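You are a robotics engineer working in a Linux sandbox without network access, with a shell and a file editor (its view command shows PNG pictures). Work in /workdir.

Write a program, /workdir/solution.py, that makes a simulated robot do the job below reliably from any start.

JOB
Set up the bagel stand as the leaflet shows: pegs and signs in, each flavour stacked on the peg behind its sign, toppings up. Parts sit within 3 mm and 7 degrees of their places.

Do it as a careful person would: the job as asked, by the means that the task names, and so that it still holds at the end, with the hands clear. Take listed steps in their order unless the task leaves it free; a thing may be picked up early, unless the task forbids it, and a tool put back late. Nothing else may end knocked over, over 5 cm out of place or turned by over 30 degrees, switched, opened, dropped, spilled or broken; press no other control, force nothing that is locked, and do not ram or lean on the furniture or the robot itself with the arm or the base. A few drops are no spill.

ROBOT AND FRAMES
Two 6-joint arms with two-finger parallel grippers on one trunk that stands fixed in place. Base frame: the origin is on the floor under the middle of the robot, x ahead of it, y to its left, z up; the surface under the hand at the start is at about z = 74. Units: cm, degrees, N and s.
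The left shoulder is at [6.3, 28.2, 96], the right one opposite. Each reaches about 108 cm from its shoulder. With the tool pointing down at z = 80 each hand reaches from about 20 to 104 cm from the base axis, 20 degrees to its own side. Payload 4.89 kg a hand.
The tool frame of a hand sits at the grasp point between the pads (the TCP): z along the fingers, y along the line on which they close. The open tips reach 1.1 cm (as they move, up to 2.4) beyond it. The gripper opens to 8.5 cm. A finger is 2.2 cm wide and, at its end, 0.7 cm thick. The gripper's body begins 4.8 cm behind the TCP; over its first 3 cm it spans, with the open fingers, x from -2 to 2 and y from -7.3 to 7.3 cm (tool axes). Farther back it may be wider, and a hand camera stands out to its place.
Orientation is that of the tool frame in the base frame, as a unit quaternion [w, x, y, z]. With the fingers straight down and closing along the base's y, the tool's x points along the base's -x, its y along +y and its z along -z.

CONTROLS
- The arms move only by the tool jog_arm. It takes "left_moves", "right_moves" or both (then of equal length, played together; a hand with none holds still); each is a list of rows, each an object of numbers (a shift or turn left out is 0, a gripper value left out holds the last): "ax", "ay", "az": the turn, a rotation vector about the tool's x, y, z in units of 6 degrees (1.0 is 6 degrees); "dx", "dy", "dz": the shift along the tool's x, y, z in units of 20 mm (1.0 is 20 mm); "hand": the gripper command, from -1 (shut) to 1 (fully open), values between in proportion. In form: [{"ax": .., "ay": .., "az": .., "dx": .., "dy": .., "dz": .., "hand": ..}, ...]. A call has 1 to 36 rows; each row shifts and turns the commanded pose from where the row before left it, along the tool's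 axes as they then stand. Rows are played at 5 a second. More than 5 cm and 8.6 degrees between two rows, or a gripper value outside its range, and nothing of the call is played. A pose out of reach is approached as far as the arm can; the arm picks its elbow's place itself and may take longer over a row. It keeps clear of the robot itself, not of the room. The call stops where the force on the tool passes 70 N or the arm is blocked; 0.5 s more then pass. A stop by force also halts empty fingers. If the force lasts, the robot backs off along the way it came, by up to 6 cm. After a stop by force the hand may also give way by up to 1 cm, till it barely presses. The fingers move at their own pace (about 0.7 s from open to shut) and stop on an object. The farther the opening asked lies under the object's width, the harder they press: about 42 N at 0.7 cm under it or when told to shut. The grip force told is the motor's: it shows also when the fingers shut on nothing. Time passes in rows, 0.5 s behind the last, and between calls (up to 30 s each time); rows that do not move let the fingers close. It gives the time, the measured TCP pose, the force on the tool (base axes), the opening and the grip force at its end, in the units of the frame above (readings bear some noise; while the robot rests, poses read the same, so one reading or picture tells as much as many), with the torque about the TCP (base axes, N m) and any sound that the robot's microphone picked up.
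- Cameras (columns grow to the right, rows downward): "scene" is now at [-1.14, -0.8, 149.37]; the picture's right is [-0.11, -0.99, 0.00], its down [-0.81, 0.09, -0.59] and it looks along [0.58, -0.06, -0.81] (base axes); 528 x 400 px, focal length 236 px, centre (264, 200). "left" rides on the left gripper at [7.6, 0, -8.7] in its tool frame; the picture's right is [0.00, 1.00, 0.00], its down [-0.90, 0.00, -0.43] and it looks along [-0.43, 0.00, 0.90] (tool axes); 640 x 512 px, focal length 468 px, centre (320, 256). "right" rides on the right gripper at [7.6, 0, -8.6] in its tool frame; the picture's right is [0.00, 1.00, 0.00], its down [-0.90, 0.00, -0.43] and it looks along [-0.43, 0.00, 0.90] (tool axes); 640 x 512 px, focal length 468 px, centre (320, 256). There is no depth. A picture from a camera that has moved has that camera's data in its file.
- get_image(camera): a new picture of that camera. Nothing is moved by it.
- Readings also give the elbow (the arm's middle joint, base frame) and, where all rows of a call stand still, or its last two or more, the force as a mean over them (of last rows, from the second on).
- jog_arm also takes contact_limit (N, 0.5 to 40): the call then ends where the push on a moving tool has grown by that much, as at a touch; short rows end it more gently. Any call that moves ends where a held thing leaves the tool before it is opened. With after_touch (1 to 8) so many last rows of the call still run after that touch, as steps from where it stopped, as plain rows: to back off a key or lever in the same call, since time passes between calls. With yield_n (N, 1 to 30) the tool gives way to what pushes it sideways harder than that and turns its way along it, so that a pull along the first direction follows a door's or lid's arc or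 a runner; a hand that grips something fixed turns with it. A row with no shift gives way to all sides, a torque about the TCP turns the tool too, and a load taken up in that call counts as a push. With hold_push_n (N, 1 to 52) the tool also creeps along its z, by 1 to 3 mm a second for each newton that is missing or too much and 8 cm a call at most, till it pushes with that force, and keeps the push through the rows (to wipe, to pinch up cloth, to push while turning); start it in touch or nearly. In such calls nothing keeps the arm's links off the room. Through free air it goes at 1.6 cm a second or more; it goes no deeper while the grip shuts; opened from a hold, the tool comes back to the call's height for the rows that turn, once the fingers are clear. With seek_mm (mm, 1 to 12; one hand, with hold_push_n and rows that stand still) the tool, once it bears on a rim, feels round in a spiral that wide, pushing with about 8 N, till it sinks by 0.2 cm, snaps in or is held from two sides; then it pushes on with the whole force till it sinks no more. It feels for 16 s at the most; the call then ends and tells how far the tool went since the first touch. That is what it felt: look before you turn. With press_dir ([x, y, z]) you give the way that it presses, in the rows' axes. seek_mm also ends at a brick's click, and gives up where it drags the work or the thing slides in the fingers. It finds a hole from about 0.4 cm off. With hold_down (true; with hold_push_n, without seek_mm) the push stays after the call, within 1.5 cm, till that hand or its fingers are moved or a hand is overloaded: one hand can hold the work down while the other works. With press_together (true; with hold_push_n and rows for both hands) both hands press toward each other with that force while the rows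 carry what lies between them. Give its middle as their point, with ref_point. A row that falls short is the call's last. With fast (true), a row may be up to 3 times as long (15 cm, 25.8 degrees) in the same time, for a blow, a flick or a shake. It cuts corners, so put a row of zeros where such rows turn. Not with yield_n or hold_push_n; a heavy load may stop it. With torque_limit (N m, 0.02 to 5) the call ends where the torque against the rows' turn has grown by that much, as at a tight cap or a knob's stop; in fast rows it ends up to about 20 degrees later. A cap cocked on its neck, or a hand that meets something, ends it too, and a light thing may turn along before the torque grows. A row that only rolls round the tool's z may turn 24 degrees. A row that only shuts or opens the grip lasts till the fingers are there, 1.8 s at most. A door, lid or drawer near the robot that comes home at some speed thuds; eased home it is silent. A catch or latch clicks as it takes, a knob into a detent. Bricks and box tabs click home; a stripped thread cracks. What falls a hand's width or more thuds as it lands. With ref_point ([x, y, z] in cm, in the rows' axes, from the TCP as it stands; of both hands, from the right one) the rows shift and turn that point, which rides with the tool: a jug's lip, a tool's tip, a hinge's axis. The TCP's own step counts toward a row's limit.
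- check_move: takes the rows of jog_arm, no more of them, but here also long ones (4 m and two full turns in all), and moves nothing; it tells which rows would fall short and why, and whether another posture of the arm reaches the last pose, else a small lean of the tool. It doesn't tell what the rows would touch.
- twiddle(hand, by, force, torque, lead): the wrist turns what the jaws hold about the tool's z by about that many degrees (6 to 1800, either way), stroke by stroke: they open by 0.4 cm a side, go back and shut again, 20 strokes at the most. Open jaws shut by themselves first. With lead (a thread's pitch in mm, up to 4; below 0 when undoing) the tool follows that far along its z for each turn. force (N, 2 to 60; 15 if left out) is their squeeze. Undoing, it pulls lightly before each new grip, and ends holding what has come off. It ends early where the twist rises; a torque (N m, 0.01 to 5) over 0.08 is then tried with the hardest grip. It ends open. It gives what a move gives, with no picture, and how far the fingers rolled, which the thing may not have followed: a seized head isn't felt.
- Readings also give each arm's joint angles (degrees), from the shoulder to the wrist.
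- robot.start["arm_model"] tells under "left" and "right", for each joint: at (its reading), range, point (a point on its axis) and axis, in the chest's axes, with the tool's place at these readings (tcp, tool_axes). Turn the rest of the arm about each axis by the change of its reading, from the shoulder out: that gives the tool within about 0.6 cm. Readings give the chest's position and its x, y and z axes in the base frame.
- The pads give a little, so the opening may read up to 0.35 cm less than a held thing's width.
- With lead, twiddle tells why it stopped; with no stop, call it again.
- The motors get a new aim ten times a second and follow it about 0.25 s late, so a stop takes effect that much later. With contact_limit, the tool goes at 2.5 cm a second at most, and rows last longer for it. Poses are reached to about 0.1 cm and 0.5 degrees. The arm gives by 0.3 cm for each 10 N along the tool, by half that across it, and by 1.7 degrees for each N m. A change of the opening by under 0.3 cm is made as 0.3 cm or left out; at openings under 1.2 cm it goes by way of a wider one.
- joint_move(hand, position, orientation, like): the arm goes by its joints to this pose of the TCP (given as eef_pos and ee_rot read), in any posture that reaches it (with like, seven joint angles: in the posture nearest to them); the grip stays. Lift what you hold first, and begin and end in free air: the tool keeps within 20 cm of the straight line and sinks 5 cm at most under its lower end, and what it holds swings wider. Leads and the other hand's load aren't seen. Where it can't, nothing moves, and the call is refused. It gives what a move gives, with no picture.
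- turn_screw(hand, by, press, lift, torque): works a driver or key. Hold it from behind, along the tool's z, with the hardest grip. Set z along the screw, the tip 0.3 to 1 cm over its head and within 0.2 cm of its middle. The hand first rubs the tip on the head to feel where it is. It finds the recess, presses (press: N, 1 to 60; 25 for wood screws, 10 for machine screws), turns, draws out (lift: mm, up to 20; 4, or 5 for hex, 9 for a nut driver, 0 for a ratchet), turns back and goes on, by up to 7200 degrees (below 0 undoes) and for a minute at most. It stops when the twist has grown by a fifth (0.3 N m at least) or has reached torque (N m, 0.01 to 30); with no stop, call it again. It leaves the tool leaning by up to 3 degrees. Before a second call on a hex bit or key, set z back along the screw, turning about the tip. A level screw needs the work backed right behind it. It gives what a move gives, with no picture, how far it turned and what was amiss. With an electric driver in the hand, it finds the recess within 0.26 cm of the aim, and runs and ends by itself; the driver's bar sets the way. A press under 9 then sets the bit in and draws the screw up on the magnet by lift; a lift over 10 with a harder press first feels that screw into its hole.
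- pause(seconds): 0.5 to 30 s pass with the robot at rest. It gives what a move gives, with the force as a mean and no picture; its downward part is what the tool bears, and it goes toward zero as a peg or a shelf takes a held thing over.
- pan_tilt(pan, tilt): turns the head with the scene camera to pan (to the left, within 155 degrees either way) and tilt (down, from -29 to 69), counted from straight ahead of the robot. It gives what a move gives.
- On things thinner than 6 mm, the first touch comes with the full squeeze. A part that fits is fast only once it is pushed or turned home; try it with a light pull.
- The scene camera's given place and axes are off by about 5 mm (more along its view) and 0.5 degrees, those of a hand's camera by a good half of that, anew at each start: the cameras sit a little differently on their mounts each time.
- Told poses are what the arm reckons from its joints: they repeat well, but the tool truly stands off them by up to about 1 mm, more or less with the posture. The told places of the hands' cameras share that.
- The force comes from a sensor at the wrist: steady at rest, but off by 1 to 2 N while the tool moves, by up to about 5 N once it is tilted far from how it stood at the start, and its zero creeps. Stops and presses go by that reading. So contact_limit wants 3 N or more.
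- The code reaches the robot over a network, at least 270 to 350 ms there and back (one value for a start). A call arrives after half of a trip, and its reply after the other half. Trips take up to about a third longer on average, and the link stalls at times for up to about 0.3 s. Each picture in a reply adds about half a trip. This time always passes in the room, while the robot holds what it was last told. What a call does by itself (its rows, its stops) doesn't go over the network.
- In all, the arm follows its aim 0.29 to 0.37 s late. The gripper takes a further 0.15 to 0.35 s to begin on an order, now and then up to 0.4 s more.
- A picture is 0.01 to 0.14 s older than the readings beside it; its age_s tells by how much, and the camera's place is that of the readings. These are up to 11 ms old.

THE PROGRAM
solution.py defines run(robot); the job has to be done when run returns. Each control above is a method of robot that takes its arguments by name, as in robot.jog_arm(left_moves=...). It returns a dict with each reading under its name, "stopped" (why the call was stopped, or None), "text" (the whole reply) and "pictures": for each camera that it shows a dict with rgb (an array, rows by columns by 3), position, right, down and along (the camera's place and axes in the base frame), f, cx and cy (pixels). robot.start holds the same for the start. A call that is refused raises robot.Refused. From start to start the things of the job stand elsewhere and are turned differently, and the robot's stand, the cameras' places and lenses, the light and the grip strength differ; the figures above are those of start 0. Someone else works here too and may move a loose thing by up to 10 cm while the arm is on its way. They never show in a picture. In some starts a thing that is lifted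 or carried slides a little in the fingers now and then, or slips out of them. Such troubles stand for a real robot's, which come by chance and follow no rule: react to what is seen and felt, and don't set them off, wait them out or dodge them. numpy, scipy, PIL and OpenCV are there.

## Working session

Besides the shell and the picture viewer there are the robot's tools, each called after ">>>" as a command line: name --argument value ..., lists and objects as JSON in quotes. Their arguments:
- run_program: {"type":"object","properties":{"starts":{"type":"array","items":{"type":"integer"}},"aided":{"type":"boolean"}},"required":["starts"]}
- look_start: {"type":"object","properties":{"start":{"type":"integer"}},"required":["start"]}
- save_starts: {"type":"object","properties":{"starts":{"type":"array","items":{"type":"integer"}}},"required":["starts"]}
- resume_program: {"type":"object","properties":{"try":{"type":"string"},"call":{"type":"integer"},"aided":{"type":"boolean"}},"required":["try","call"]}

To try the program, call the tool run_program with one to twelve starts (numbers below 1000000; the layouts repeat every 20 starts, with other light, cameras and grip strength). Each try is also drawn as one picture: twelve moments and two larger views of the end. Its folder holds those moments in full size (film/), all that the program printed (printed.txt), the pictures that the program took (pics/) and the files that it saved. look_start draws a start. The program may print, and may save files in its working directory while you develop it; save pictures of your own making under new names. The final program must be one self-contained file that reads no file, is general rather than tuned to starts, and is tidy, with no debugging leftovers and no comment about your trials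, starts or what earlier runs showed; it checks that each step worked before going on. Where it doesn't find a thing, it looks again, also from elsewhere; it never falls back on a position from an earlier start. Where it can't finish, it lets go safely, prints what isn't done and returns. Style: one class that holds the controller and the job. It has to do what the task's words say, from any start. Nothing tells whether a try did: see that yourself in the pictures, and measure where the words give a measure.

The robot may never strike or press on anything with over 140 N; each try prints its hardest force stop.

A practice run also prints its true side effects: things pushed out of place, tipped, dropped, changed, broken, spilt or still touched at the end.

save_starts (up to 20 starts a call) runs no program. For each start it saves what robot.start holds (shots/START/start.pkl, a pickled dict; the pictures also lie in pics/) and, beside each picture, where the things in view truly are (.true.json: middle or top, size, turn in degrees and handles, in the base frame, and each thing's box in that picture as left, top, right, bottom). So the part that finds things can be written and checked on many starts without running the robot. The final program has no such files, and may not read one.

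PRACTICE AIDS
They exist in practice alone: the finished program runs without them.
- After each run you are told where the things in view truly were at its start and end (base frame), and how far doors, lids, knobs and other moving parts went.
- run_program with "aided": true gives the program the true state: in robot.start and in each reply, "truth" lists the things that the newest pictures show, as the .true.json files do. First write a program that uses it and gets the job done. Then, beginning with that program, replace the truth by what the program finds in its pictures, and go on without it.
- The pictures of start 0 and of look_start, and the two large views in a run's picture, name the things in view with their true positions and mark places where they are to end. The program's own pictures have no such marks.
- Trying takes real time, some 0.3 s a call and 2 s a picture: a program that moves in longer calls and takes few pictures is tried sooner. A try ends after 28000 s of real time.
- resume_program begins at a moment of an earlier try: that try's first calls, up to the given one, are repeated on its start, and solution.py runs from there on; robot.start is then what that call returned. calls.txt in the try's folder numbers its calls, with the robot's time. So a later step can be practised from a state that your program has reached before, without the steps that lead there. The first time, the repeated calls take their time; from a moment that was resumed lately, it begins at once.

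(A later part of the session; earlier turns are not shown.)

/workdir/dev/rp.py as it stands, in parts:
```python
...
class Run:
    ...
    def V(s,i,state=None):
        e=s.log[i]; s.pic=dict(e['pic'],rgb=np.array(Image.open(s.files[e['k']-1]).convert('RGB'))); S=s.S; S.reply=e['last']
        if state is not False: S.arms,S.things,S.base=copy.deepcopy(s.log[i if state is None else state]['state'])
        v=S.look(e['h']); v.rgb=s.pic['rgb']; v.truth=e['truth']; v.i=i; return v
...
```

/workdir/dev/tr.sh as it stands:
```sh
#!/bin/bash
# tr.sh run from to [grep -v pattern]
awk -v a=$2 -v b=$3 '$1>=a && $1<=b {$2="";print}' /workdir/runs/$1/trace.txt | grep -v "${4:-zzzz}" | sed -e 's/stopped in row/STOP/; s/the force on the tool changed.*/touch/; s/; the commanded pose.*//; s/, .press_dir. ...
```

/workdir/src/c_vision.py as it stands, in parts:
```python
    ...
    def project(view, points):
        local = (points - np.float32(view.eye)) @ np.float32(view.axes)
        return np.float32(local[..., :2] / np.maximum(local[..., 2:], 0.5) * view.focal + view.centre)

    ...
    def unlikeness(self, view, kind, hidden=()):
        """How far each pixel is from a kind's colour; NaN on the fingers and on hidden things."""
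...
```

```bash
cd /workdir; for s in 6 11 3 2; do echo == $s; grep "ATTEMPT\|plan\|PLAN\|PRINT\|FAULT\|  inspect\|shoves" runs/027_start$s/trace.txt | awk '{$2="";print}' | sed 's/array//g' | cut -c1-165 | grep -v "on purpose"; done
```

```text
== 6
33  ATTEMPT short peg [-8.8 2. 4.3]
34  plan left 1.19 seat [ 67.22 8.37 81.74 -0. 0. 0. -33.69] [ 50.55 -9.22 82.14 0. 0. -0. -33.98]
43  FAULT drop at row 2 [63.36 1.53 85.77]
59  inspect short peg [68.64 9.06 78.65] -> (([62.02, 6.66, 75.6 ]), ([-0.11, 0.99, -0.1 ]), 'err [-5.88 -2.04 -3.6 ] tilt 12')
59  ATTEMPT short peg [-8.8 2. 4.3]
60  plan left 1.24 seat [ 68.88 -0.54 81.74 -0. 0. 0. -33.69] [ 50.55 -9.22 82.14 0. 0. -0. -33.98]
78  ATTEMPT long peg [0. 2. 5.3]
79  plan left 1.24 seat [ 70.58 -9.38 83.74 0. 0. -0. -33.69] [ 49.68 -0.46 84.14 -0. 0. 0. -34.13]
88  FAULT drop at row 3 [62.23 -3.53 86.77]
104  inspect long peg [ 71.09 -10.36 82.36] -> (([65.01, -8.73, 75.13]), ([-0.22, 0.98, 0. ]), 'err [-6.29 1.77 -5.17] tilt 15')
104  ATTEMPT long peg [0. 2. 5.3]
104  NO PLAN
104  shoves long peg 3 left [ 61.82 -1.61 77.44 4.8 -24.54 0. -168.94] [61.65 -6.73 77.44]
122  inspect long peg [ 71.97 -10.66 80.47] -> (([65.12, -8.74, 75.14]), ([-0.9 , 0.45, -0.02]), 'err [-6.28 1.76 -5.16] tilt 15')
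122  ATTEMPT long peg [0. 2. 5.3]
122  NO PLAN
122  shoves long peg 0
122  PRINT long peg: the fingers cannot get at it
122  ATTEMPT short peg [8.8 2. 4.3]
122  NO PLAN
122  shoves short peg 12 left [ 61.48 -0.19 77.48 4.51 -24.59 0. -169.6 ] [59.45 4.52 77.48]
138  inspect short peg [68.44 8.96 81.06] -> (([62.19, 6.6 , 75.72]), ([ 0.99, -0.06, 0.11]), 'err [-5.81 -2.1 -3.48] tilt 12')
138  ATTEMPT short peg [8.8 2. 4.3]
138  NO PLAN
138  shoves short peg 12 right [ 60.1 14. 77.57 -24.6 -4.44 0. 100.22] [59.85 8.87 77.57]
154  inspect short peg [ 73.02 -13.92 78.78] -> (([ 72.5 , -13.35, 81.17]), ([-0.17, -0.21, -0.96]), 'err [ 4.8 -19.05 1.97] tilt 12')
154  ATTEMPT short peg [8.8 2. 4.3]
155  plan right 2.80 seat [ 72.95 -13.94 83.6 3.06 -2.53 0. -39.53] [ 48.84 8.32 82.15 5.24 -14.06 0. 20.44]
164  FAULT drop at row 9 [55.12 9.04 85.03]
181  inspect short peg [67.83 6.65 78.36] -> (([58.65, 6.29, 77.26]), ([ 0.03, -1. , 0.02]), 'err [-7.45 0.29 -1.94] tilt 12')
181  ATTEMPT short peg [8.8 2. 4.3]
182  plan left 5.53 seat [ 56.03 8.14 79.22 -18.11 -25.66 0. -35.21] [ 50.42 7.09 82.76 35.31 48.51 -0. -36.05]
203  ATTEMPT flax sign [-8.8 -4.4 2. ]
204  plan left 3.03 seat [ 67.07 -12.79 78.93 0. 0. -0. -165.21] [56.79 -8.6 79.33 -0. 0. 0. 5.6 ]
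213  FAULT drop at row 5 [ 64.34 -12.04 80.52]
226  ATTEMPT flax sign [-8.8 -4.4 2. ]
227  plan right 3.24 seat [ 66.44 -12.46 78.93 0. 0. -0. 15.75] [ 56.79 -8.6 79.33 -0. 0. 0. 185.6 ]
234  ATTEMPT flax sign [-8.8 -4.4 2. ]
235  plan right 4.75 seat [ 67.39 -12.14 78.93 0. 0. -0. 16.27] [ 56.79 -8.6 79.33 -0. 0. 0. 185.6 ]
246  PRINT flax sign: the flax sign did not come along
257  ATTEMPT flax sign [-8.8 -4.4 2. ]
259  plan left 5.00 seat [ 66.27 -12.6 78.93 0. 0. -0. -164.17] [56.79 -8.6 79.33 -0. 0. 0. 5.6 ]
262  ATTEMPT flax sign [-8.8 -4.4 2. ]
263  plan left 6.01 seat [ 67.22 -12.1 78.93 0. 0. -0. -164.18] [56.79 -8.6 79.33 -0. 0. 0. 5.6 ]
270  ATTEMPT flax sign [-8.8 -4.4 2. ]
271  plan left 4.75 seat [ 68.39 -11.22 78.93 0. 0. -0. 16.34] [ 56.79 -8.6 79.33 -0. 0. 0. -174.4 ]
278  ATTEMPT flax sign [-8.8 -4.4 2. ]
279  plan left 7.76 seat [ 68.07 -11.73 78.93 0. 0. -0. 16.61] [ 56.79 -8.6 79.33 -0. 0. 0. -174.4 ]
286  ATTEMPT flax sign [-8.8 -4.4 2. ]
287  plan left 8.31 seat [ 67.86 -11.86 78.91 4.36 -14.35 0. -163.09] [56.95 -8.59 79.31 -1.46 14.93 0. 5.6 ]
298  PRINT flax sign: the flax sign did not come along
310  ATTEMPT flax sign [-8.8 -4.4 2. ]
311  plan right 7.74 seat [ 66.4 -12.51 78.93 0. 0. -0. 16.32] [ 56.79 -8.6 79.33 -0. 0. 0. 185.6 ]
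318  ATTEMPT sesame sign [ 0. -4.4 2. ]
319  plan right 3.20 seat [61.49 4.3 78.93 0. 0. -0. 16.53] [ 55.93 0.15 79.33 -0. 0. 0. 185.6 ]
328  FAULT drop at row 15 [57.86 1.67 80.44]
355  inspect sesame sign [59.79 2.44 76.5 ] -> (([59.29, 2.28, 78.61]), ([-0.18, -0.01, 0.98]), 'err [-0.01 0.08 0.01] tilt 10')
355  ATTEMPT sesame sign [ 0. -4.4 2. ]
356  plan right 3.06 seat [ 59.68 2.22 80.59 12.02 13.21 -0. -79.35] [56.13 0.23 79.31 -1.57 14.92 0. 6.02]
374  ATTEMPT beetroot sign [ 8.8 -4.4 2. ]
375  plan right 3.10 seat [63.92 -4.43 78.93 0. 0. -0. 16.03] [ 55.04 8.97 79.33 0. 0. -0. 186.04]
384  FAULT drop at row 2 [63.15 -3.27 83.47]
396  ATTEMPT beetroot sign [ 8.8 -4.4 2. ]
398  plan left 3.32 seat [ 63.87 -4.37 78.93 0. 0. -0. -164.03] [55.04 8.97 79.33 0. 0. -0. 6.04]
421  ATTEMPT long peg [0. 2. 5.3]
421  NO PLAN
421  shoves long peg 0
421  PRINT long peg: the fingers cannot get at it
421  ATTEMPT flax sign [-8.8 -4.4 2. ]
422  plan left 8.99 seat [ 66.51 -12.49 78.93 0. 0. -0. -163.7 ] [56.85 -8.6 79.33 0. 0. -0. 5.85]
429  ATTEMPT flax sign [-8.8 -4.4 2. ]
430  plan left 7.76 seat [ 68.55 -11.5 78.93 0. 0. -0. 17.34] [ 56.85 -8.6 79.33 0. 0. -0. -174.15]
437  ATTEMPT flax sign [-8.8 -4.4 2. ]
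439  plan right 11.30 seat [ 67.69 -11.81 78.85 9.12 -28.58 0. 17.71] [ 56.54 -8.63 79.25 3.06 -29.84 0. 5.85]
448  ATTEMPT flax sign [-8.8 -4.4 2. ]
449  plan right 9.24 seat [ 66.43 -12.5 78.93 0. 0. -0. 16.22] [ 56.85 -8.6 79.33 0. 0. -0. 185.85]
460  PRINT flax sign: the flax sign did not come along
471  ATTEMPT flax sign [-8.8 -4.4 2. ]
472  plan right 10.75 seat [ 66.53 -12.46 78.93 0. 0. -0. 16.08] [ 56.85 -8.6 79.33 0. 0. -0. 185.85]
479  ATTEMPT flax sign [-8.8 -4.4 2. ]
481  plan left 11.00 seat [ 67.18 -11.55 78.93 0. 0. -0. -163.36] [56.85 -8.6 79.33 0. 0. -0. 5.85]
488  ATTEMPT flax sign [-8.8 -4.4 2. ]
489  plan left 10.77 seat [ 68.42 -11.83 78.93 0. 0. -0. 17.38] [ 56.85 -8.6 79.33 0. 0. -0. -174.15]
496  ATTEMPT flax sign [-8.8 -4.4 2. ]
497  plan left 11.68 seat [ 67.65 -11.82 78.85 9.25 -28.54 0. -162.03] [ 56.54 -8.63 79.25 3.06 -29.84 0. -174.15]
509  ATTEMPT flax sign [-8.8 -4.4 2. ]
510  plan right 12.24 seat [ 66.39 -12.55 78.93 0. 0. -0. 16.21] [ 56.85 -8.6 79.33 0. 0. -0. 185.85]
523  PRINT Not in place: long peg, flax sign
523  PRINT clock 1052 cpu 47 calls 523 pics 170 attempts 32 drops 6
== 11
33  ATTEMPT short peg [-8.8 2. 4.3]
34  plan left 1.26 seat [ 66.34 -2.72 81.74 0. 0. -0. -34.75] [ 49.53 -11.98 82.14 0. 0. -0. -39.75]
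43  FAULT drop at row 11 [49.42 -8.44 82.83]
63  inspect short peg [ 50.02 -10.12 76.02] -> (([ 49.86, -10.01, 77.2 ]), ([ 0.93, -0.37, 0. ]), 'err [ 0.06 -0.01 -0. ] tilt 90')
63  ATTEMPT short peg [-8.8 2. 4.3]
64  plan left 5.67 seat [ 49.69 -6.87 79.28 -29.96 -1.58 0. -86.98] [ 48.44 -13.72 82.75 51.16 -31.35 0. -121.5 ]
82  ATTEMPT long peg [0. 2. 5.3]
84  plan right 1.40 seat [ 64.71 -20.74 83.74 0. 0. -0. 10.25] [ 40.73 -12.02 84.14 -0. -0. 0. 10.46]
93  FAULT drop at row 14 [ 40.72 -11.93 83.87]
113  inspect long peg [ 40.86 -14.34 78. ] -> (([ 40.98, -14.15, 77.2 ]), ([ 1. , -0.03, -0. ]), 'err [ 0.08 -0.05 0. ] tilt 90')
113  ATTEMPT long peg [0. 2. 5.3]
114  plan right 5.68 seat [ 41.5 -18.31 79.19 30.37 13.47 -0. 85.73] [ 40.84 -9.94 84.76 -59.9 3.42 0. 86.73]
132  ATTEMPT short peg [8.8 2. 4.3]
133  plan right 1.44 seat [ 65.56 -11.77 81.74 0. 0. -0. 25.25] [ 31.93 -12.04 82.14 -0. -0. 0. 30.25]
142  FAULT drop at row 0 [ 65.45 -11.95 85.86]
164  inspect short peg [ 59.23 -22.83 78.38] -> (([ 59.56, -19.63, 74.59]), ([-1. , 0.06, 0.07]), 'err [-5.94 -8.63 -4.61] tilt 12')
164  ATTEMPT short peg [8.8 2. 4.3]
164  NO PLAN
164  shoves short peg 0
164  PRINT short peg: the fingers cannot get at it
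164  ATTEMPT flax sign [-8.8 -4.4 2. ]
165  plan right 2.02 seat [ 60.34 -20.43 78.93 0. 0. -0. -4.65] [ 49.5 -5.56 79.33 -0. -0. 0. -89.75]
174  FAULT drop at row 16 [54.03 -0.88 82.47]
190  inspect flax sign [49.15 1.34 74.95] -> (([49.17, 1.47, 74.2 ]), ([ 0., -1., 0.]), 'err [ 0.07 -0.03 0. ] tilt 90')
190  ATTEMPT flax sign [-8.8 -4.4 2. ]
191  plan right 1.13 ASIDE [49.17 1.47 76.11 -0. 0. 0. -2.45] [33.5 5.94 76.26 0. -0. 0. 30. ]
212  inspect flax sign [33.52 5.95 74.31] -> (([33.56, 5.89, 74.2 ]), ([-0., 1., 0.]), 'err [ 0.06 -0.01 0. ] tilt 90')
212  ATTEMPT flax sign [-8.8 -4.4 2. ]
213  plan right 9.72 seat [ 34.29 4.62 76.22 26.01 14.95 -0. 119.88] [ 49.5 -3.54 78.77 -60. -0.26 0. 90.25]
232  ATTEMPT sesame sign [ 0. -4.4 2. ]
234  plan left 2.04 seat [62.05 -2.43 78.93 0. 0. -0. -4.53] [ 40.69 -5.6 79.33 -0. -0. 0. -89.76]
243  FAULT drop at row 5 [53.06 -3.8 83.52]
259  inspect sesame sign [56.51 -1.99 75.26] -> (([56.72, -1.97, 74.2 ]), ([-0., -1., -0.]), 'err [0.02 0.03 0. ] tilt 90')
259  ATTEMPT sesame sign [ 0. -4.4 2. ]
260  plan left 6.15 ASIDE [ 55.78 -1.89 76.15 -1.29 -14.94 0. -184.95] [ 35.48 11.12 76.3 12.99 7.5 -0. -60. ]
281  inspect sesame sign [35.03 11.85 74.22] -> None
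294  inspect sesame sign [ 29.95 -13.56 75.84] -> None
308  inspect sesame sign [ 66.6 -11.2 77.82] -> None
312  inspect sesame sign [92.18 -4.78 75.85] -> None
330  inspect sesame sign [32.97 6.15 78.93] -> (([35.07, 11.99, 74.2 ]), ([ 0., 1., -0.]), 'err [ 0.07 -0.01 0. ] tilt 90')
330  ATTEMPT sesame sign [ 0. -4.4 2. ]
331  plan right 9.66 seat [ 35.8 10.72 76.22 26.06 14.86 -0. 119.69] [ 40.69 -3.58 78.77 -60. -0.26 0. 90.24]
349  ATTEMPT beetroot sign [ 8.8 -4.4 2. ]
351  plan left 2.03 seat [ 61.14 -11.48 78.93 0. 0. -0. -5.02] [ 31.88 -5.61 79.33 -0. -0. 0. -89.48]
360  FAULT drop at row 21 [31.88 -5.56 80.39]
382  inspect beetroot sign [29.84 -1.69 80.07] -> (([31.72, -0.8 , 76.3 ]), ([-0., -0., 1.]), 'err [0.02 0. 0. ] tilt 0')
382  ATTEMPT beetroot sign [ 8.8 -4.4 2. ]
383  plan left 1.04 seat [ 31.72 -0.8 78.33 0. 0. -0. -79.84] [ 31.91 -5.67 79.33 -0. -0. 0. -89.44]
405  ATTEMPT short peg [8.8 2. 4.3]
405  NO PLAN
405  shoves short peg 0
405  PRINT short peg: the fingers cannot get at it
410  PRINT Not in place: short peg
410  PRINT clock 885 cpu 47 calls 410 pics 145 attempts 15 drops 6
== 3
34  ATTEMPT short peg [-8.8 2. 4.3]
35  plan right 1.43 seat [81.06 -0.47 81.74 0. 0. -0. 24.34] [44.21 3.67 82.14 -0. 0. 0. 21.78]
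44  FAULT drop at row 12 [47.48 9.86 82.78]
61  inspect short peg [40.8 12.75 75.01] -> (([40.9 , 12.83, 74.6 ]), ([ 1. , -0.09, -0. ]), 'err [0. 0.03 0. ] tilt 90')
61  ATTEMPT short peg [-8.8 2. 4.3]
63  plan right 6.17 seat [ 38.04 14.14 76.68 -12.45 -27.29 0. -24.52] [ 46.12 2.84 82.75 24.02 54.98 -0. -23.6 ]
81  ATTEMPT long peg [0. 2. 5.3]
82  plan right 1.17 seat [ 74.74 -17.34 83.74 0. 0. -0. 24.34] [51.99 -0.52 84.14 -0. 0. 0. 21.81]
91  FAULT drop at row 12 [48.67 -6.63 83.71]
107  inspect long peg [48.32 -6.47 81.79] -> (([48.24, -6.51, 82.2 ]), ([ 0., -0., -1.]), 'err [-0.06 0.09 0. ] tilt 0')
107  ATTEMPT long peg [0. 2. 5.3]
108  plan right 0.98 seat [48.24 -6.51 85.74 0. -0. 0. 21.96] [51.99 -0.52 84.14 -0. 0. 0. 21.81]
126  ATTEMPT short peg [8.8 2. 4.3]
127  plan right 1.25 seat [77.96 -8.89 81.74 0. 0. -0. 24.34] [59.73 -4.69 82.14 0. 0. -0. 21.79]
136  FAULT drop at row 0 [77.98 -8.85 85.88]
154  inspect short peg [94.11 -9.48 79.1 ] -> (([93.68, -9.3 , 78.56]), ([ 0.23, -0.49, -0.84]), 'err [18.58 2.4 2.16] tilt 90')
154  ATTEMPT short peg [8.8 2. 4.3]
154  NO PLAN
154  shoves short peg 0
154  PRINT short peg: the fingers cannot get at it
154  ATTEMPT flax sign [-8.8 -4.4 2. ]
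155  plan right 1.39 seat [ 70.62 -15.84 78.93 0. 0. -0. -20.16] [41.19 -2.01 79.33 0. 0. -0. 61.79]
164  FAULT drop at row 11 [ 53.75 -13.97 80.44]
180  inspect flax sign [ 62.15 -18.72 77.69] -> (([ 62.65, -18.82, 76.3 ]), ([-0., 0., 1.]), 'err [ 0.05 0.08 -0. ] tilt 0')
180  ATTEMPT flax sign [-8.8 -4.4 2. ]
182  plan left 2.52 seat [ 62.65 -18.82 78.33 -0. 0. 0. -2.15] [ 41.19 -2.01 79.33 0. 0. -0. -118.21]
200  ATTEMPT sesame sign [ 0. -4.4 2. ]
201  plan left 2.09 seat [ 77.1 1.16 78.93 0. 0. -0. -19.93] [48.97 -6.08 79.33 0. 0. -0. 61.78]
210  FAULT drop at row 17 [ 53.1 -13.5 79.44]
227  inspect sesame sign [ 62.36 -18.65 77.04] -> (([ 62.63, -18.75, 76.3 ]), ([-0., 0., 1.]), 'err [-0.07 0.05 0. ] tilt 0')
227  ATTEMPT sesame sign [ 0. -4.4 2. ]
228  plan right 3.39 seat [ 62.63 -18.75 78.33 -0. 0. 0. -156.65] [48.97 -6.08 79.33 0. 0. -0. 61.78]
245  ATTEMPT beetroot sign [ 8.8 -4.4 2. ]
246  plan right 1.60 seat [ 73.8 -7.39 78.93 0. 0. -0. -20.21] [ 56.69 -10.34 79.33 0. 0. -0. 61.71]
255  FAULT drop at row 22 [ 56.63 -10.3 79.71]
275  inspect beetroot sign [ 54.33 -14.71 73.93] -> (([ 54.34, -14.7 , 74.2 ]), ([ 0., -1., 0.]), 'err [0.04 0.1 0. ] tilt 90')
275  ATTEMPT beetroot sign [ 8.8 -4.4 2. ]
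276  plan right 8.85 seat [ 54.99 -13.39 76.22 -26.94 13.2 0. 63.9 ] [ 55.72 -12.09 78.77 52.85 -28.41 0. 61.74]
292  PRINT beetroot sign: the base was not found again
307  inspect beetroot sign [ 46.2 -17.77 79.36] -> (([ 45.22, -17.83, 74.2 ]), ([ 0., -1., 0.]), 'err [ 0.02 0.07 -0. ] tilt 90')
307  ATTEMPT beetroot sign [ 8.8 -4.4 2. ]
308  plan right 5.63 seat [ 47.69 -17.83 75.92 -0.21 60. 0. 0.2 ] [ 55.86 -11.82 79.77 26.42 -14.2 0. 61.74]
337  ATTEMPT short peg [8.8 2. 4.3]
337  NO PLAN
337  shoves short peg 0
337  PRINT short peg: the fingers cannot get at it
342  PRINT Not in place: short peg
342  PRINT clock 703 cpu 36 calls 342 pics 117 attempts 14 drops 6
== 2
34  ATTEMPT short peg [-8.8 2. 4.3]
35  plan right 1.16 seat [68.94 -3.54 81.74 0. 0. -0. 24.67] [52.78 -1.02 82.14 0. 0. -0. 25.44]
44  FAULT drop at row 14 [52.76 -0.98 82.12]
64  inspect short peg [48.66 -1.03 78.13] -> (([48.78, -0.95, 77.2 ]), ([-0.17, 0.98, 0. ]), 'err [-0.12 0.05 -0. ] tilt 90')
64  ATTEMPT short peg [-8.8 2. 4.3]
65  plan right 5.38 seat [ 45.63 -0.97 79.28 0.16 -30. 0. 0.3 ] [ 53.94 -2.73 82.75 48.91 34.76 -0. -54.6 ]
73  PRINT short peg: the short peg did not come along
90  inspect short peg [48.54 -0.96 77.55] -> (([48.57, -0.92, 77.2 ]), ([-0.57, 0.82, -0. ]), 'err [-0.13 0.08 -0. ] tilt 90')
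90  ATTEMPT short peg [-8.8 2. 4.3]
91  plan right 6.23 seat [51.72 -0.89 79.28 -0.24 30. 0. 0.45] [ 50.71 -1.4 82.75 10.92 -59. 0. 10.49]
99  PRINT short peg: the short peg did not come along
116  inspect short peg [48.88 -0.91 77.47] -> (([48.91, -0.9 , 77.2 ]), ([ 0.01, -1. , -0. ]), 'err [-0.09 0.1 -0. ] tilt 90')
116  ATTEMPT short peg [-8.8 2. 4.3]
119  plan right 6.88 seat [ 45.76 -0.92 79.28 0.16 -30. 0. 0.31] [ 53.95 -2.75 82.75 49.25 34.28 -0. -55.16]
138  ATTEMPT long peg [0. 2. 5.3]
139  plan right 1.03 seat [ 67.2 -21.42 83.74 0. 0. -0. 9.67] [52.06 -9.8 84.14 0. -0. 0. 15.44]
148  FAULT drop at row 9 [ 59.05 -10.34 83.74]
164  inspect long peg [ 59.19 -10.1 79.42] -> (([ 59.14, -10.19, 79.6 ]), ([-0., 0., 1.]), 'err [-0.06 0.11 0. ] tilt 0')
164  ATTEMPT long peg [0. 2. 5.3]
165  plan right 0.99 seat [ 59.14 -10.19 83.14 0. 0. -0. 16.67] [52.06 -9.8 84.14 0. -0. 0. 15.44]
183  ATTEMPT short peg [8.8 2. 4.3]
184  plan right 1.01 seat [ 68.1 -12.46 81.74 0. 0. -0. 9.67] [ 51.35 -18.58 82.14 0. -0. 0. 5.43]
193  FAULT drop at row 7 [ 58.23 -19.13 82.82]
209  inspect short peg [ 58.01 -19.15 81.2 ] -> (([ 58.35, -19.11, 78.6 ]), ([0., 0., 1.]), 'err [-0.05 0.09 0. ] tilt 0')
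209  ATTEMPT short peg [8.8 2. 4.3]
210  plan right 0.88 seat [ 58.35 -19.11 81.14 0. 0. -0. 14.45] [ 51.35 -18.58 82.14 0. -0. 0. 15.43]
227  ATTEMPT flax sign [-8.8 -4.4 2. ]
228  plan right 1.06 seat [ 62.84 -21.01 78.93 0. 0. -0. -5.25] [46.37 -0.53 79.33 0. -0. 0. -4.51]
237  FAULT drop at row 25 [44.03 -0.35 80.42]
257  inspect flax sign [39.33 -0.1 75.83] -> (([39.33, 0.04, 74.2 ]), ([ 0., -1., -0.]), 'err [-0.07 0.04 0. ] tilt 90')
257  ATTEMPT flax sign [-8.8 -4.4 2. ]
260  plan right 7.13 seat [ 37.35 0.2 76.14 -3.59 -44.86 0. 175.42] [ 44.43 -0.36 79.29 -3.59 -44.86 0. -4.58]
277  ATTEMPT sesame sign [ 0. -4.4 2. ]
278  plan right 1.10 seat [64.76 -2.99 78.93 0. 0. -0. -5.14] [45.71 -9.26 79.33 0. -0. 0. -4.64]
287  FAULT drop at row 17 [41.96 1.87 79.44]
303  inspect sesame sign [42.21 8.39 79.39] -> (([42.58, 9.32, 76.3 ]), ([-0., -0., 1.]), 'err [-0.12 0.12 0. ] tilt 0')
303  ATTEMPT sesame sign [ 0. -4.4 2. ]
304  plan right 1.10 seat [42.58 9.32 78.33 0. 0. -0. -4.41] [45.71 -9.26 79.33 0. -0. 0. -4.64]
320  PRINT sesame sign: the sesame sign slipped out
329  ATTEMPT beetroot sign [ 8.8 -4.4 2. ]
330  plan right 0.94 seat [ 63.73 -12.04 78.93 0. 0. -0. -5.57] [ 44.97 -18.03 79.33 0. -0. 0. -4.49]
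339  FAULT drop at row 4 [ 58.78 -25.04 79.55]
355  inspect beetroot sign [ 59.77 -19.35 73.94] -> (([ 59.62, -19.46, 75.16]), ([ 0.02, -0.91, 0.42]), 'err [-0.08 0.04 -0.04] tilt 66')
355  ATTEMPT beetroot sign [ 8.8 -4.4 2. ]
355  NO PLAN
355  shoves beetroot sign 40 right [ 59.07 -14.6 76.49 0. -0. 0. 87.61] [ 57.72 -19.55 76.49]
370  inspect beetroot sign [ 57.31 -22.89 81.35] -> (([ 58.74, -23.44, 74.2 ]), ([-0., -1., 0.]), 'err [-0.06 0.06 0. ] tilt 90')
370  ATTEMPT beetroot sign [ 8.8 -4.4 2. ]
371  plan right 1.98 ASIDE [ 59.69 -23.43 76.15 -0.18 15. 0. 0.7 ] [ 69.5 -34.79 76.3 0. 15. -0. 0. ]
392  inspect beetroot sign [ 68.43 -34.76 74.28] -> (([ 68.38, -34.71, 74.2 ]), ([-0., -1., 0.]), 'err [-0.02 0.09 0. ] tilt 90')
392  ATTEMPT beetroot sign [ 8.8 -4.4 2. ]
394  plan right 7.57 seat [ 70.37 -34.72 76.14 0.18 45. -0. -0.23] [ 43.04 -17.88 79.29 -3.52 -44.86 0. -4.49]
420  PRINT The bagel stand is set up.
420  PRINT clock 857 cpu 42 calls 420 pics 137 attempts 16 drops 6
```

```bash
cd /workdir; for s in 6 11 3 2; do echo == $s; grep -B5 "  inspect" runs/027_start$s/trace.txt | grep "detect.*, \|  inspect" | awk '{$2="";print}' | sed 's/array//g' | cut -c1-150 | awk '/detect/{d=$0; sub(/\] [0-9]\.[0-9][0-9] \[[^]]*\] .*/,"&",d); split($0,a,"] "); printf "%s] %s | ", a[1], substr(a[2],1,4)} /inspect/{split($0,b,"err"); print b[2]}'; done
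```

```text
== 6
59  detect short peg [19, 20, 21, 22] 0.76 |  [-5.88 -2.04 -3.6 ] tilt 12')
104  detect long peg [33, 34, 35, 36] 0.84 |  [-6.29 1.77 -5.17] tilt 15')
122  detect long peg [38, 39, 40, 41] 0.84 |  [-6.28 1.76 -5.16] tilt 15')
138  detect short peg [43, 44, 45, 46] 0.79 |  [-5.81 -2.1 -3.48] tilt 12')
154  detect short peg [48, 49, 50, 51] 0.86 |  [ 4.8 -19.05 1.97] tilt 12')
181  detect short peg [56, 57, 58, 59] 0.71 |  [-7.45 0.29 -1.94] tilt 12')
355  detect sesame sign [111, 112, 113, 114] 1.00 |  [-0.01 0.08 0.01] tilt 10')
== 11
63  detect short peg [21, 22, 23, 24] 1.00 |  [ 0.06 -0.01 -0. ] tilt 90')
113  detect long peg [37, 38, 39, 40] 1.00 |  [ 0.08 -0.05 0. ] tilt 90')
164  detect short peg [54, 55, 56, 57] 0.77 |  [-5.94 -8.63 -4.61] tilt 12')
190  detect flax sign [62, 63, 64, 65] 1.00 |  [ 0.07 -0.03 0. ] tilt 90')
212  detect flax sign [69, 70, 71, 72] 0.97 |  [ 0.06 -0.01 0. ] tilt 90')
259  detect sesame sign [83, 84, 85, 86] 1.00 |  [0.02 0.03 0. ] tilt 90')

294  detect sesame sign [96, 97, 98, 99]]  | 
308  detect sesame sign [102, 103, 104, 105]]  | 
312  detect sesame sign [106, 107, 108, 109]]  | 
330  detect sesame sign [114, 115, 116, 117] 1.00 |  [ 0.07 -0.01 0. ] tilt 90')
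382  detect beetroot sign [131, 132, 133, 134] 0.81 |  [0.02 0. 0. ] tilt 0')
== 3
61  detect short peg [19, 20, 21, 22] 0.96 |  [0. 0.03 0. ] tilt 90')
107  detect long peg [33, 34, 35, 36] 1.00 |  [-0.06 0.09 0. ] tilt 0')
154  detect short peg [50, 51, 52, 53] 0.78 |  [18.58 2.4 2.16] tilt 90')
180  detect flax sign [58, 59, 60, 61] 0.88 |  [ 0.05 0.08 -0. ] tilt 0')
227  detect sesame sign [72, 73, 74, 75] 1.00 |  [-0.07 0.05 0. ] tilt 0')
275  detect beetroot sign [88, 89, 90, 91] 0.96 |  [0.04 0.1 0. ] tilt 90')
307  detect beetroot sign [100, 101, 102, 103] 0.98 |  [ 0.02 0.07 -0. ] tilt 90')
== 2
64  detect short peg [21, 22, 23, 24] 0.99 |  [-0.12 0.05 -0. ] tilt 90')
90  detect short peg [31, 32, 33, 34] 1.00 |  [-0.13 0.08 -0. ] tilt 90')
116  detect short peg [41, 42, 43, 44] 1.00 |  [-0.09 0.1 -0. ] tilt 90')
164  detect long peg [55, 56, 57, 58] 0.90 |  [-0.06 0.11 0. ] tilt 0')
209  detect short peg [69, 70, 71, 72] 0.95 |  [-0.05 0.09 0. ] tilt 0')
257  detect flax sign [85, 86, 87, 88] 0.95 |  [-0.07 0.04 0. ] tilt 90')
303  detect sesame sign [99, 100, 101, 102] 1.00 |  [-0.12 0.12 0. ] tilt 0')
355  detect beetroot sign [113, 114, 115, 116] 1.00 |  [-0.08 0.04 -0.04] tilt 66')
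370  detect beetroot sign [118, 119, 120, 121] 1.00 |  [-0.06 0.06 0. ] tilt 90')
392  detect beetroot sign [125, 126, 127, 128] 1.00 |  [-0.02 0.09 0. ] tilt 90')
```

```bash
cd /workdir/dev; D=0 python3 rp.py 0.66 027_start6:19,20,22,49,57,66 027_start11:55 027_start3:47,49; grep "look" ../runs/027_start6/trace.txt | awk '$1>=213 && $1<=228'; grep "look" ../runs/027_start3/trace.txt | awk '$1>=136 && $1<=154'
```

```text
 222  484.5   look 71 right view<overview<recover
 224  488.5   look 72 right view<note_rack<recover
 226  491.4   look 73 right view<note_rack<recover
 144  298.8   look 46 right view<overview<recover
 146  302.7   look 47 right view<note_rack<recover
 148  305.6   look 48 right view<note_rack<recover
 149  305.6   look 49 right view<search<recover
 150  305.6   look 50 right view<inspect<search
 152  311.0   look 51 right view<inspect<search
 153  311.0   look 52 right view<inspect<search
 154  311.0   look 53 right view<inspect<search
```

View /workdir/view/s.png

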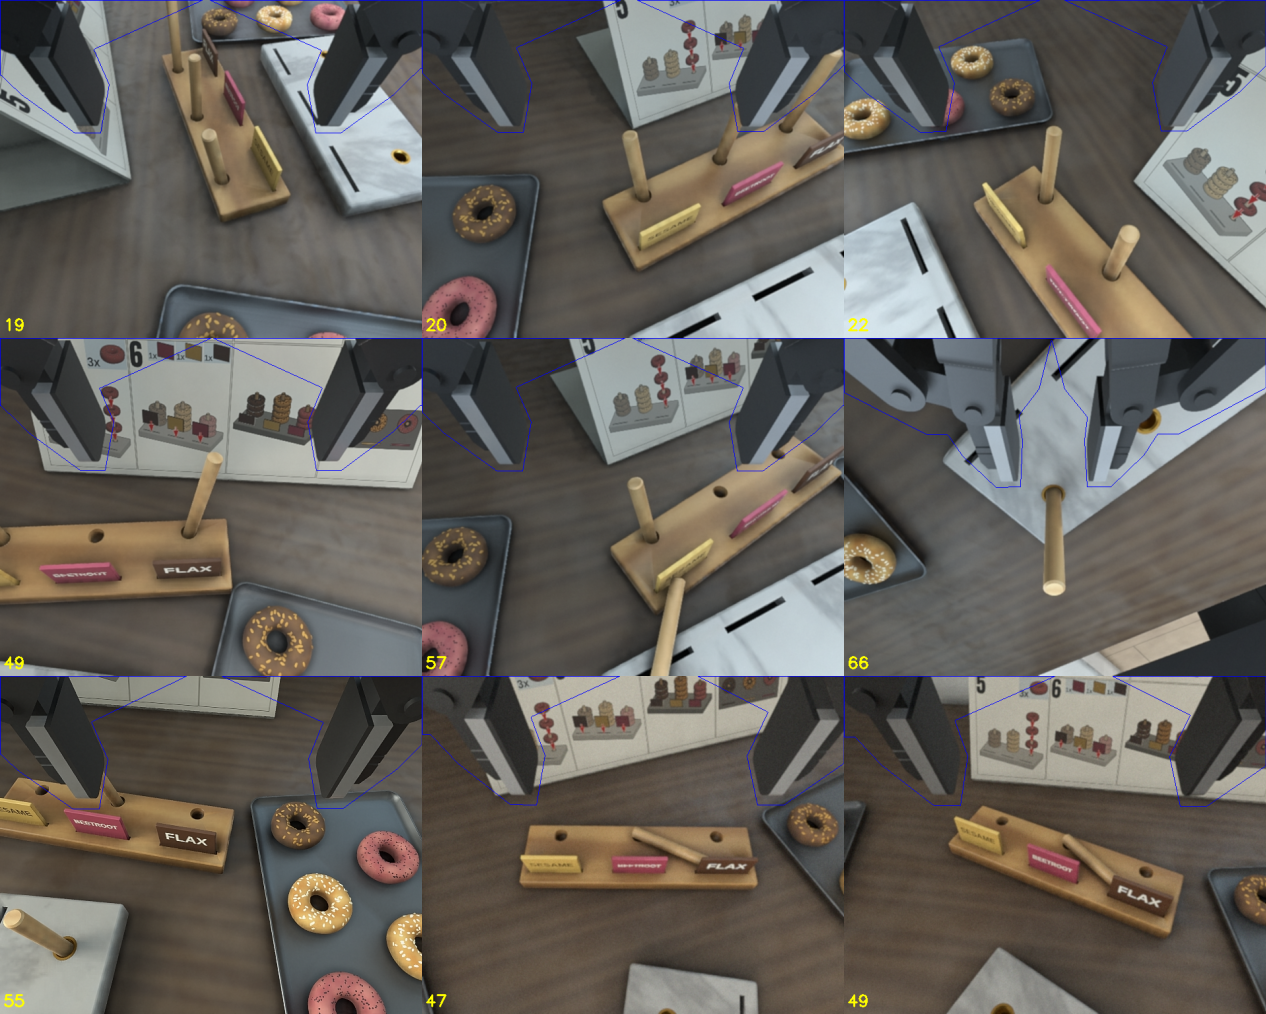

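```bash
cd /workdir/dev; cat > u14.py <<'P'
from rp import *
R=Run('027_start3'); ims=[]
for i in (46,47,48):
    v=R.V(i); S=R.S; c=S.project(v,np.array([[75.1,-11.7,76.4]]))[0].astype(int); w=75 if i>46 else 50
    sl=np.s_[max(0,c[1]-w):c[1]+w,c[0]-w:c[0]+w]; C=v.colours[sl]-S.arms[v.hand].white
    g=lambda a,lo,hi:cv2.cvtColor(np.uint8(np.clip((np.nan_to_num(a)-lo)/(hi-lo),0,1)*255),cv2.COLOR_GRAY2BGR)
    row=[v.rgb[sl][:,:,::-1],g(C[...,0],.45,.85),g(C[...,2],4.0,5.2),g(S.unlikeness(v,'short peg')[sl],0,4)]
    ims.append(np.hstack([cv2.resize(x,(320,320),interpolation=cv2.INTER_NEAREST) for x in row]))
cv2.imwrite('../view/s.png',np.vstack(ims))
P
python3 u14.py
```

```text
(no output)
```

View /workdir/view/s.png

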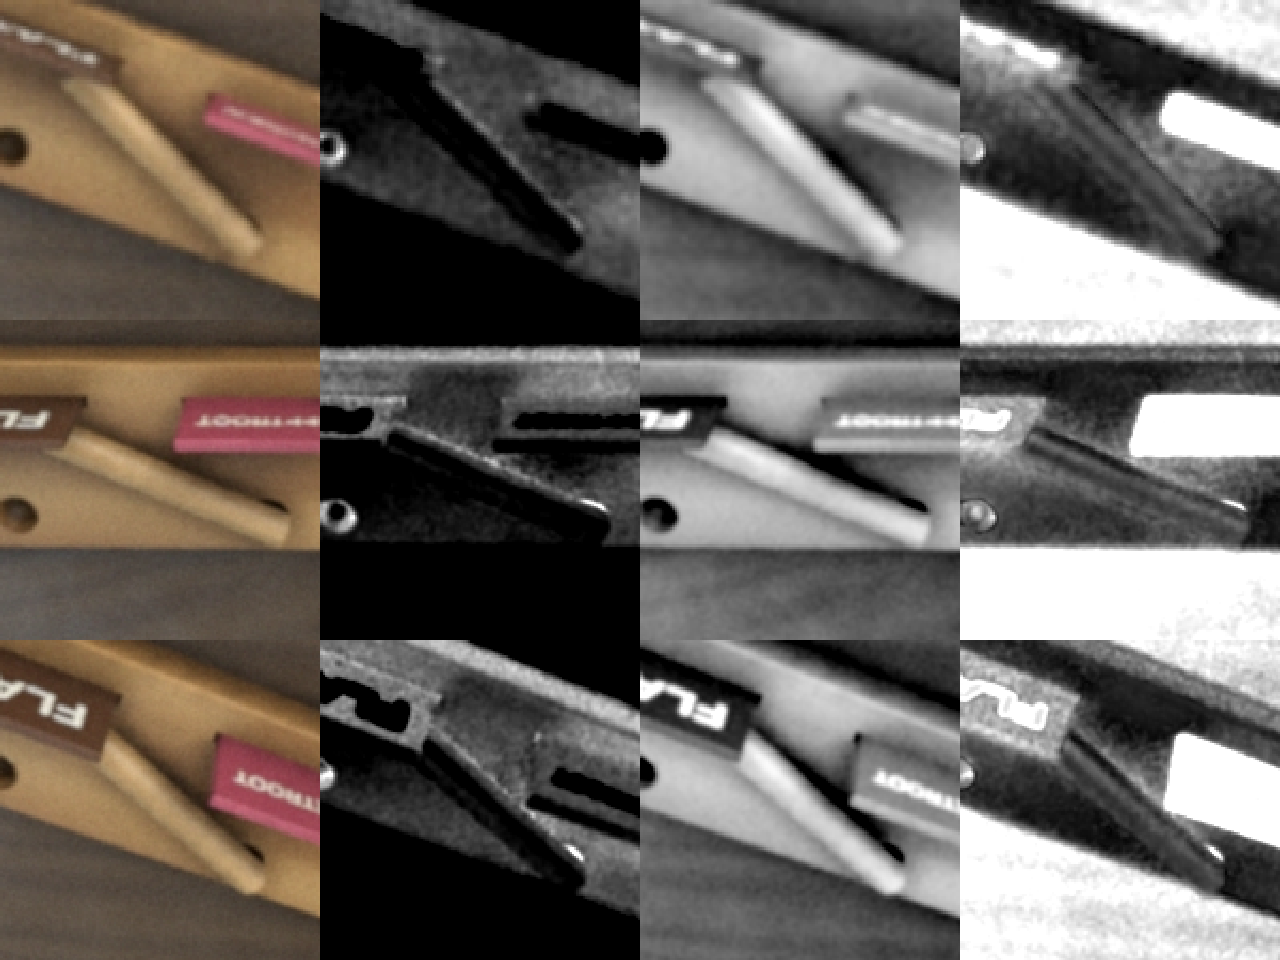

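```bash
cd /workdir; W=190 dev/tr.sh 027_start2 66 74 look;  W=190 dev/tr.sh 027_start2 96 100 look; echo; W=190 dev/tr.sh 027_start2 310 329 'look\|detect [tl]'; echo; W=190 dev/tr.sh 027_start3 283 296 'look'; echo;  W=190 dev/tr.sh 027_start11 270 282
```

```text
66  jog r 19 [39.94 -1.05 89.21] w 2.97 0.0 F [ 1.2 -0.1 0.1]
67  match short peg approach 0.99 moved [ 0.03 0.01 -0. ] [-0. 0. 0.2] err [-0.09 0.05 -0. ] tilt 90
68  jog r 4 [43.01 -0.98 83.96] w 2.97 0.0 F [ 1.1 -0.1 0.3]
69  match short peg approach 1.00 moved [ 0.04 -0.01 -0. ] [-0. 0. 0.] err [-0.05 0.04 -0. ] tilt 90
70  jog r 11 [45.63 -1.03 79.35] w 2.97 0.1 F [ 1. -0.2 -0.2] {'contact_limit': 5}
71  match short peg approach 0.82 moved [ 0.05 -0.01 -0. ] [-0. 0. -0.1] err [-0. 0.03 -0. ] tilt 90
72  jog r 5 [45.64 -1.04 79.36] w 1.17 27.9 F [1. 0.1 0. ]
73  jog r 4 [45.62 -1.02 81.92] w 0.0 22.5 F [ 1.2 0.3 -1. ] STOP 4 (right hand): the held thing left the tool
73  PRINT short peg: the short peg did not come along
74  jog r 5 [45.63 -1.02 81.9 ] w 2.68 0.1 F [ 1.3 0.2 -0.8]
96  jog r 11 [51.72 -0.94 79.38] w 3.04 0.0 F [-1.3 -1. 0.5] {'contact_limit': 5}
97  match short peg approach 0.99 moved [-0.01 -0.01 -0. ] [ 0. -0. -0.] err [-0.07 0.08 -0. ] tilt 90
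98  jog r 5 [51.73 -0.94 79.4 ] w 1.17 28.3 F [-1.6 -1. 0.5]
99  jog r 4 [51.8 -0.95 82.02] w 0.0 20.1 F [-1.4 -0.4 -0.5] STOP 4 (right hand): the held thing left the tool
99  PRINT short peg: the short peg did not come along
100  jog r 5 [51.8 -0.96 82.01] w 2.68 0.0 F [-1.3 -0.3 -0.5]

310  match sesame sign approach 1.00 moved [-0. -0.01 0. ] [ 0. 0. -0.1] err [-0.12 0.11 0. ] tilt 0
311  jog r 5 [42.57 9.33 78.39] w 5.61 16.4 F [ 0.1 -0.1 0.2]
312  jog r 4 [42.56 9.3 80.92] w 5.61 16.4 F [-0.8 -0.2 -0.4]
313  jog r 13 [45.68 -9.31 81.84] w 5.61 16.5 F [-0.9 -0.3 0.1]
314  match base check_base 0.95 moved [ 0.01 -0.02 0. ] [-0. 0. 0.] err [-0. 0.06 0. ] tilt 0
314  match sesame sign check_hold 1.00 moved [ 0. 0.01 -0.6 ] [-0. -0. 0.] err [-0.11 0. 0.05] tilt 0
315  jog r 1 [45.71 -9.27 82.51] w 5.61 16.7 F [-0.4 -0.2 -0.4]
316  jog r 9 [45.84 -9.35 81.63] w 4.99 7.7 F [-0.9 -5.6 10. ] {'contact_limit': 10} STOP 7 (right hand): touch
317  jog r 3 [46.03 -9.68 81.62] w 5.17 0.1 F [-0.5 -0.3 0.6] {'hold_push_n': 8, 'seek_mm': 4 STOP 3 (right hand): the held thing left the tool
318  jog r 1 [46.01 -9.7 82.46] w 5.13 0.1 F [-0.8 0.1 -0.3]
320  PRINT sesame sign: the sesame sign slipped out
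323  jog r 5 [46.01 -9.7 82.45] w 7.13 0.0 F [-0.8 -0.2 -0.2]
324  jog r 2 [46.01 -9.71 84.5 ] w 7.13 0.1 F [-0.3 -0.9 0.1]
325  jog r 2 [45.94 -9.83 90.53] w 7.13 0.2 F [-0.4 -0.6 -0.6]
326  jog r 9 [40.63 -5.01 90.97] w 8.51 0.1 F [ 1.3 -0.8 -0.2]
327  match base check_base 0.78 moved [-0.04 -0.01 -0. ] [ 0. -0. 0.1] err [-0.04 0.05 0. ] tilt 0
328  jog r 13 [ 40.01 -12.65 91.04] w 8.51 0.0 F [-0.5 -0.1 0.1]
329  match base check_base 0.80 moved [-0.01 0.04 -0. ] [-0. -0. 0.] err [-0.05 0.1 0. ] tilt 0
329  match sesame sign seated 1.00 moved [ 0.19 -0.07 0.09] [0.2 1.1 0.1] err [-0.05 0.07 0.09] tilt 4
329  ATTEMPT beetroot sign [ 8.8 -4.4 2. ]

283  jog r 5 [ 54.99 -13.43 76.35] w 5.62 18.7 F [-0.1 -0.2 -0.2]
284  jog r 4 [ 55.04 -13.39 78.95] w 5.62 18.1 F [-0.7 0. -0.4]
285  jog r 19 [ 55.72 -12.03 81.39] w 5.62 18.2 F [0.1 1.1 1.5]
286  match base check_base 0.05 moved [-0. -0.04 -0. ] [ 0. 0. -0.1] err [ 0.01 -0.01 -0. ] tilt 0
286  match base check_base 0.48 moved [-0.05 0.02 -0. ] [ 0. 0. -0.] err [-0.04 0.06 -0. ] tilt 0
287  jog r 14 [ 47.13 -4.51 104.12] w 5.62 18.3 F [ 0. -0.1 0.1]
288  detect base [96] 0.77 [50.9 -2.3 75.3] 0.53 [50. 6.4 75.3] 0.48 [36.6 -6.8 75.3]
288  match base find_base 0.33 moved [-0.43 -1.84 0. ] [-0. -0. 0.1] err [-0.48 -1.8 0. ] tilt 0
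288  match base find_base 0.01 moved [0. 0. 0.] [0. 0. 0.] err [-0.05 0.04 0. ] tilt 0
288  match base find_base 0.04 moved [0. 0. 0.] [0. 0. 0.] err [-0.97 8.68 0. ] tilt 0
288  match base find_base 0.10 moved [-0.44 -0.29 -0. ] [ 0. -0. 0.1] err [-1.42 8.39 0. ] tilt 0
288  match base find_base 0.04 moved [ 0.03 -0.04 0. ] [ 0. 0. -0.1] err [-14.39 -4.51 0. ] tilt 0
288  match base find_base 0.04 moved [ 0.15 0.09 -0. ] [-0. 0. -0.1] err [-14.27 -4.38 0. ] tilt 0
289  jog r 12 [ 51.01 -13.78 107.39] w 5.62 18.4 F [-0.8 1. 0.3]
290  detect base [97] 0.76 [51. -2.2 75.3] 0.66 [60.8 0.7 75.3] 0.59 [49.6 30.4 75.3]
290  match base find_base 0.46 moved [-0.05 -0.08 -0. ] [ 0. 0. -0.1] err [ 0. -0.03 -0. ] tilt 0
290  match base find_base 0.02 moved [0. 0. 0.] [0. 0. 0.] err [ 0.05 0.05 -0. ] tilt 0
290  match base find_base 0.01 moved [0. 0. 0.] [0. 0. 0.] err [9.78 3.02 0. ] tilt 0
290  match base find_base 0.07 moved [-0.09 -0.17 -0. ] [ 0. -0. -0.1] err [9.69 2.85 0. ] tilt 0
290  match base find_base 0.02 moved [0. 0. 0.] [0. 0. 0.] err [-1.4 32.68 0. ] tilt 0
290  match base find_base 0.03 moved [0. 0. 0.] [0. 0. 0.] err [-1.4 32.68 0. ] tilt 0
291  jog r 20 [ 44.44 1.49 115.62] w 5.62 18.5 F [-1. -0.4 -0.3]
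292  detect base [98] 0.63 [50.9 -2.1 75.3] 0.52 [37.6 5.1 75.3] 0.36 [40.3 -4.5 75.3]
292  match base find_base 0.20 moved [0. 1.94 0. ] [-0. 0. 0.] err [-0.05 2.1 -0. ] tilt 0
292  match base find_base 0.16 moved [-1.69 -1.08 -0. ] [-0. -0. -0.3] err [-1.74 -0.92 -0. ] tilt 0
292  match base find_base 0.03 moved [-0.72 -0.02 0. ] [ 0. -0. -0.] err [-14.11 7.39 0. ] tilt 0
292  match base find_base 0.03 moved [-0.71 -0.03 -0. ] [-0. -0. 1.7] err [-14.1 7.38 0. ] tilt 0
292  match base find_base 0.14 moved [-0.35 0.62 -0. ] [-0. -0. 1.8] err [-11.03 -1.62 -0. ] tilt 0
292  match base find_base 0.06 moved [ 0.14 0.28 -0. ] [-0. 0. -0.1] err [-10.54 -1.96 -0. ] tilt 0
292  PRINT beetroot sign: the base was not found again
293  jog r 14 [ 46.72 -17.86 78.52] w 5.62 18.8 F [ 0.5 -0.1 1.3]
294  jog r 5 [ 46.71 -17.84 76.48] w 5.62 18.3 F [ 0.8 -0.4 1.1] {'contact_limit': 5}
295  jog r 5 [ 46.71 -17.84 76.49] w 6.73 0.1 F [ 0.6 -1. 1.2]
296  jog r 2 [ 47.65 -17.88 78.24] w 6.73 0.1 F [-0.4 -0.7 0.9]

270  jog l 5 [35.55 11.19 76.25] w 5.6 22.8 F [0. 0. 0.3] {'contact_limit': 5}
271  jog l 5 [35.55 11.19 76.24] w 6.72 0.2 F [-0.2 -0.1 0.6]
272  jog l 2 [35.79 10.78 78.13] w 6.72 0.1 F [-0.6 0.3 -0.3]
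273  jog l 2 [36.57 9.4 84.04] w 6.72 0.1 F [0.2 0.1 0. ]
274  jog l 11 [38.02 20.27 92.16] w 8.48 0.1 F [ 0.6 -0.3 0.4]
275  look 90 left view<inspect<attempt
276  jog l 14 [29.66 15.13 90.06] w 8.52 0.1 F [ 1.3 -0.4 0. ]
277  look 91 left view<inspect<attempt
278  jog l 7 [37.01 10.88 91.05] w 8.52 0.0 F [-0.5 0.1 -0.4]
279  look 92 left view<inspect<attempt
280  jog l 15 [29.47 5.15 92.08] w 8.52 0.0 F [ 0.1 -0.5 -0.5]
281  look 93 left view<inspect<attempt
281  detect sesame sign [90, 91, 92, 93] 0.55 [35.1 11.9 74.1] 0.55 [35.1 11.9 74.1] 0.54 [35.1 11.9 74.1]
281  match sesame sign inspect 0.59 moved [ 0. -0. 0.] [ 0.1 0.2 -0. ] err [ 0.06 -0.08 -0.1 ] tilt 90
281  match sesame sign inspect 0.58 moved [ 0. 0. -0.] [-0. 0. 0.] err [ 0.06 -0.08 -0.1 ] tilt 90
281  match sesame sign inspect 0.59 moved [ 0. -0. 0.] [0.2 0.1 0. ] err [ 0.06 -0.08 -0.1 ] tilt 90
281  match sesame sign inspect 0.58 moved [0. 0. 0.] [ 0. 0. -0.] err [ 0.06 -0.08 -0.1 ] tilt 90
281  match sesame sign inspect 0.59 moved [ 0. -0. 0.] [0.1 0.1 0. ] err [ 0.06 -0.08 -0.1 ] tilt 90
281  match sesame sign inspect 0.58 moved [ 0. -0. -0.] [-0. -0. 0.] err [ 0.06 -0.08 -0.1 ] tilt 90
281  inspect sesame sign [35.03 11.85 74.22] -> None
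282  jog l 15 [ 34. 12.59 106.81] w 8.48 0.0 F [-0.1 -0.3 -0.4]
```

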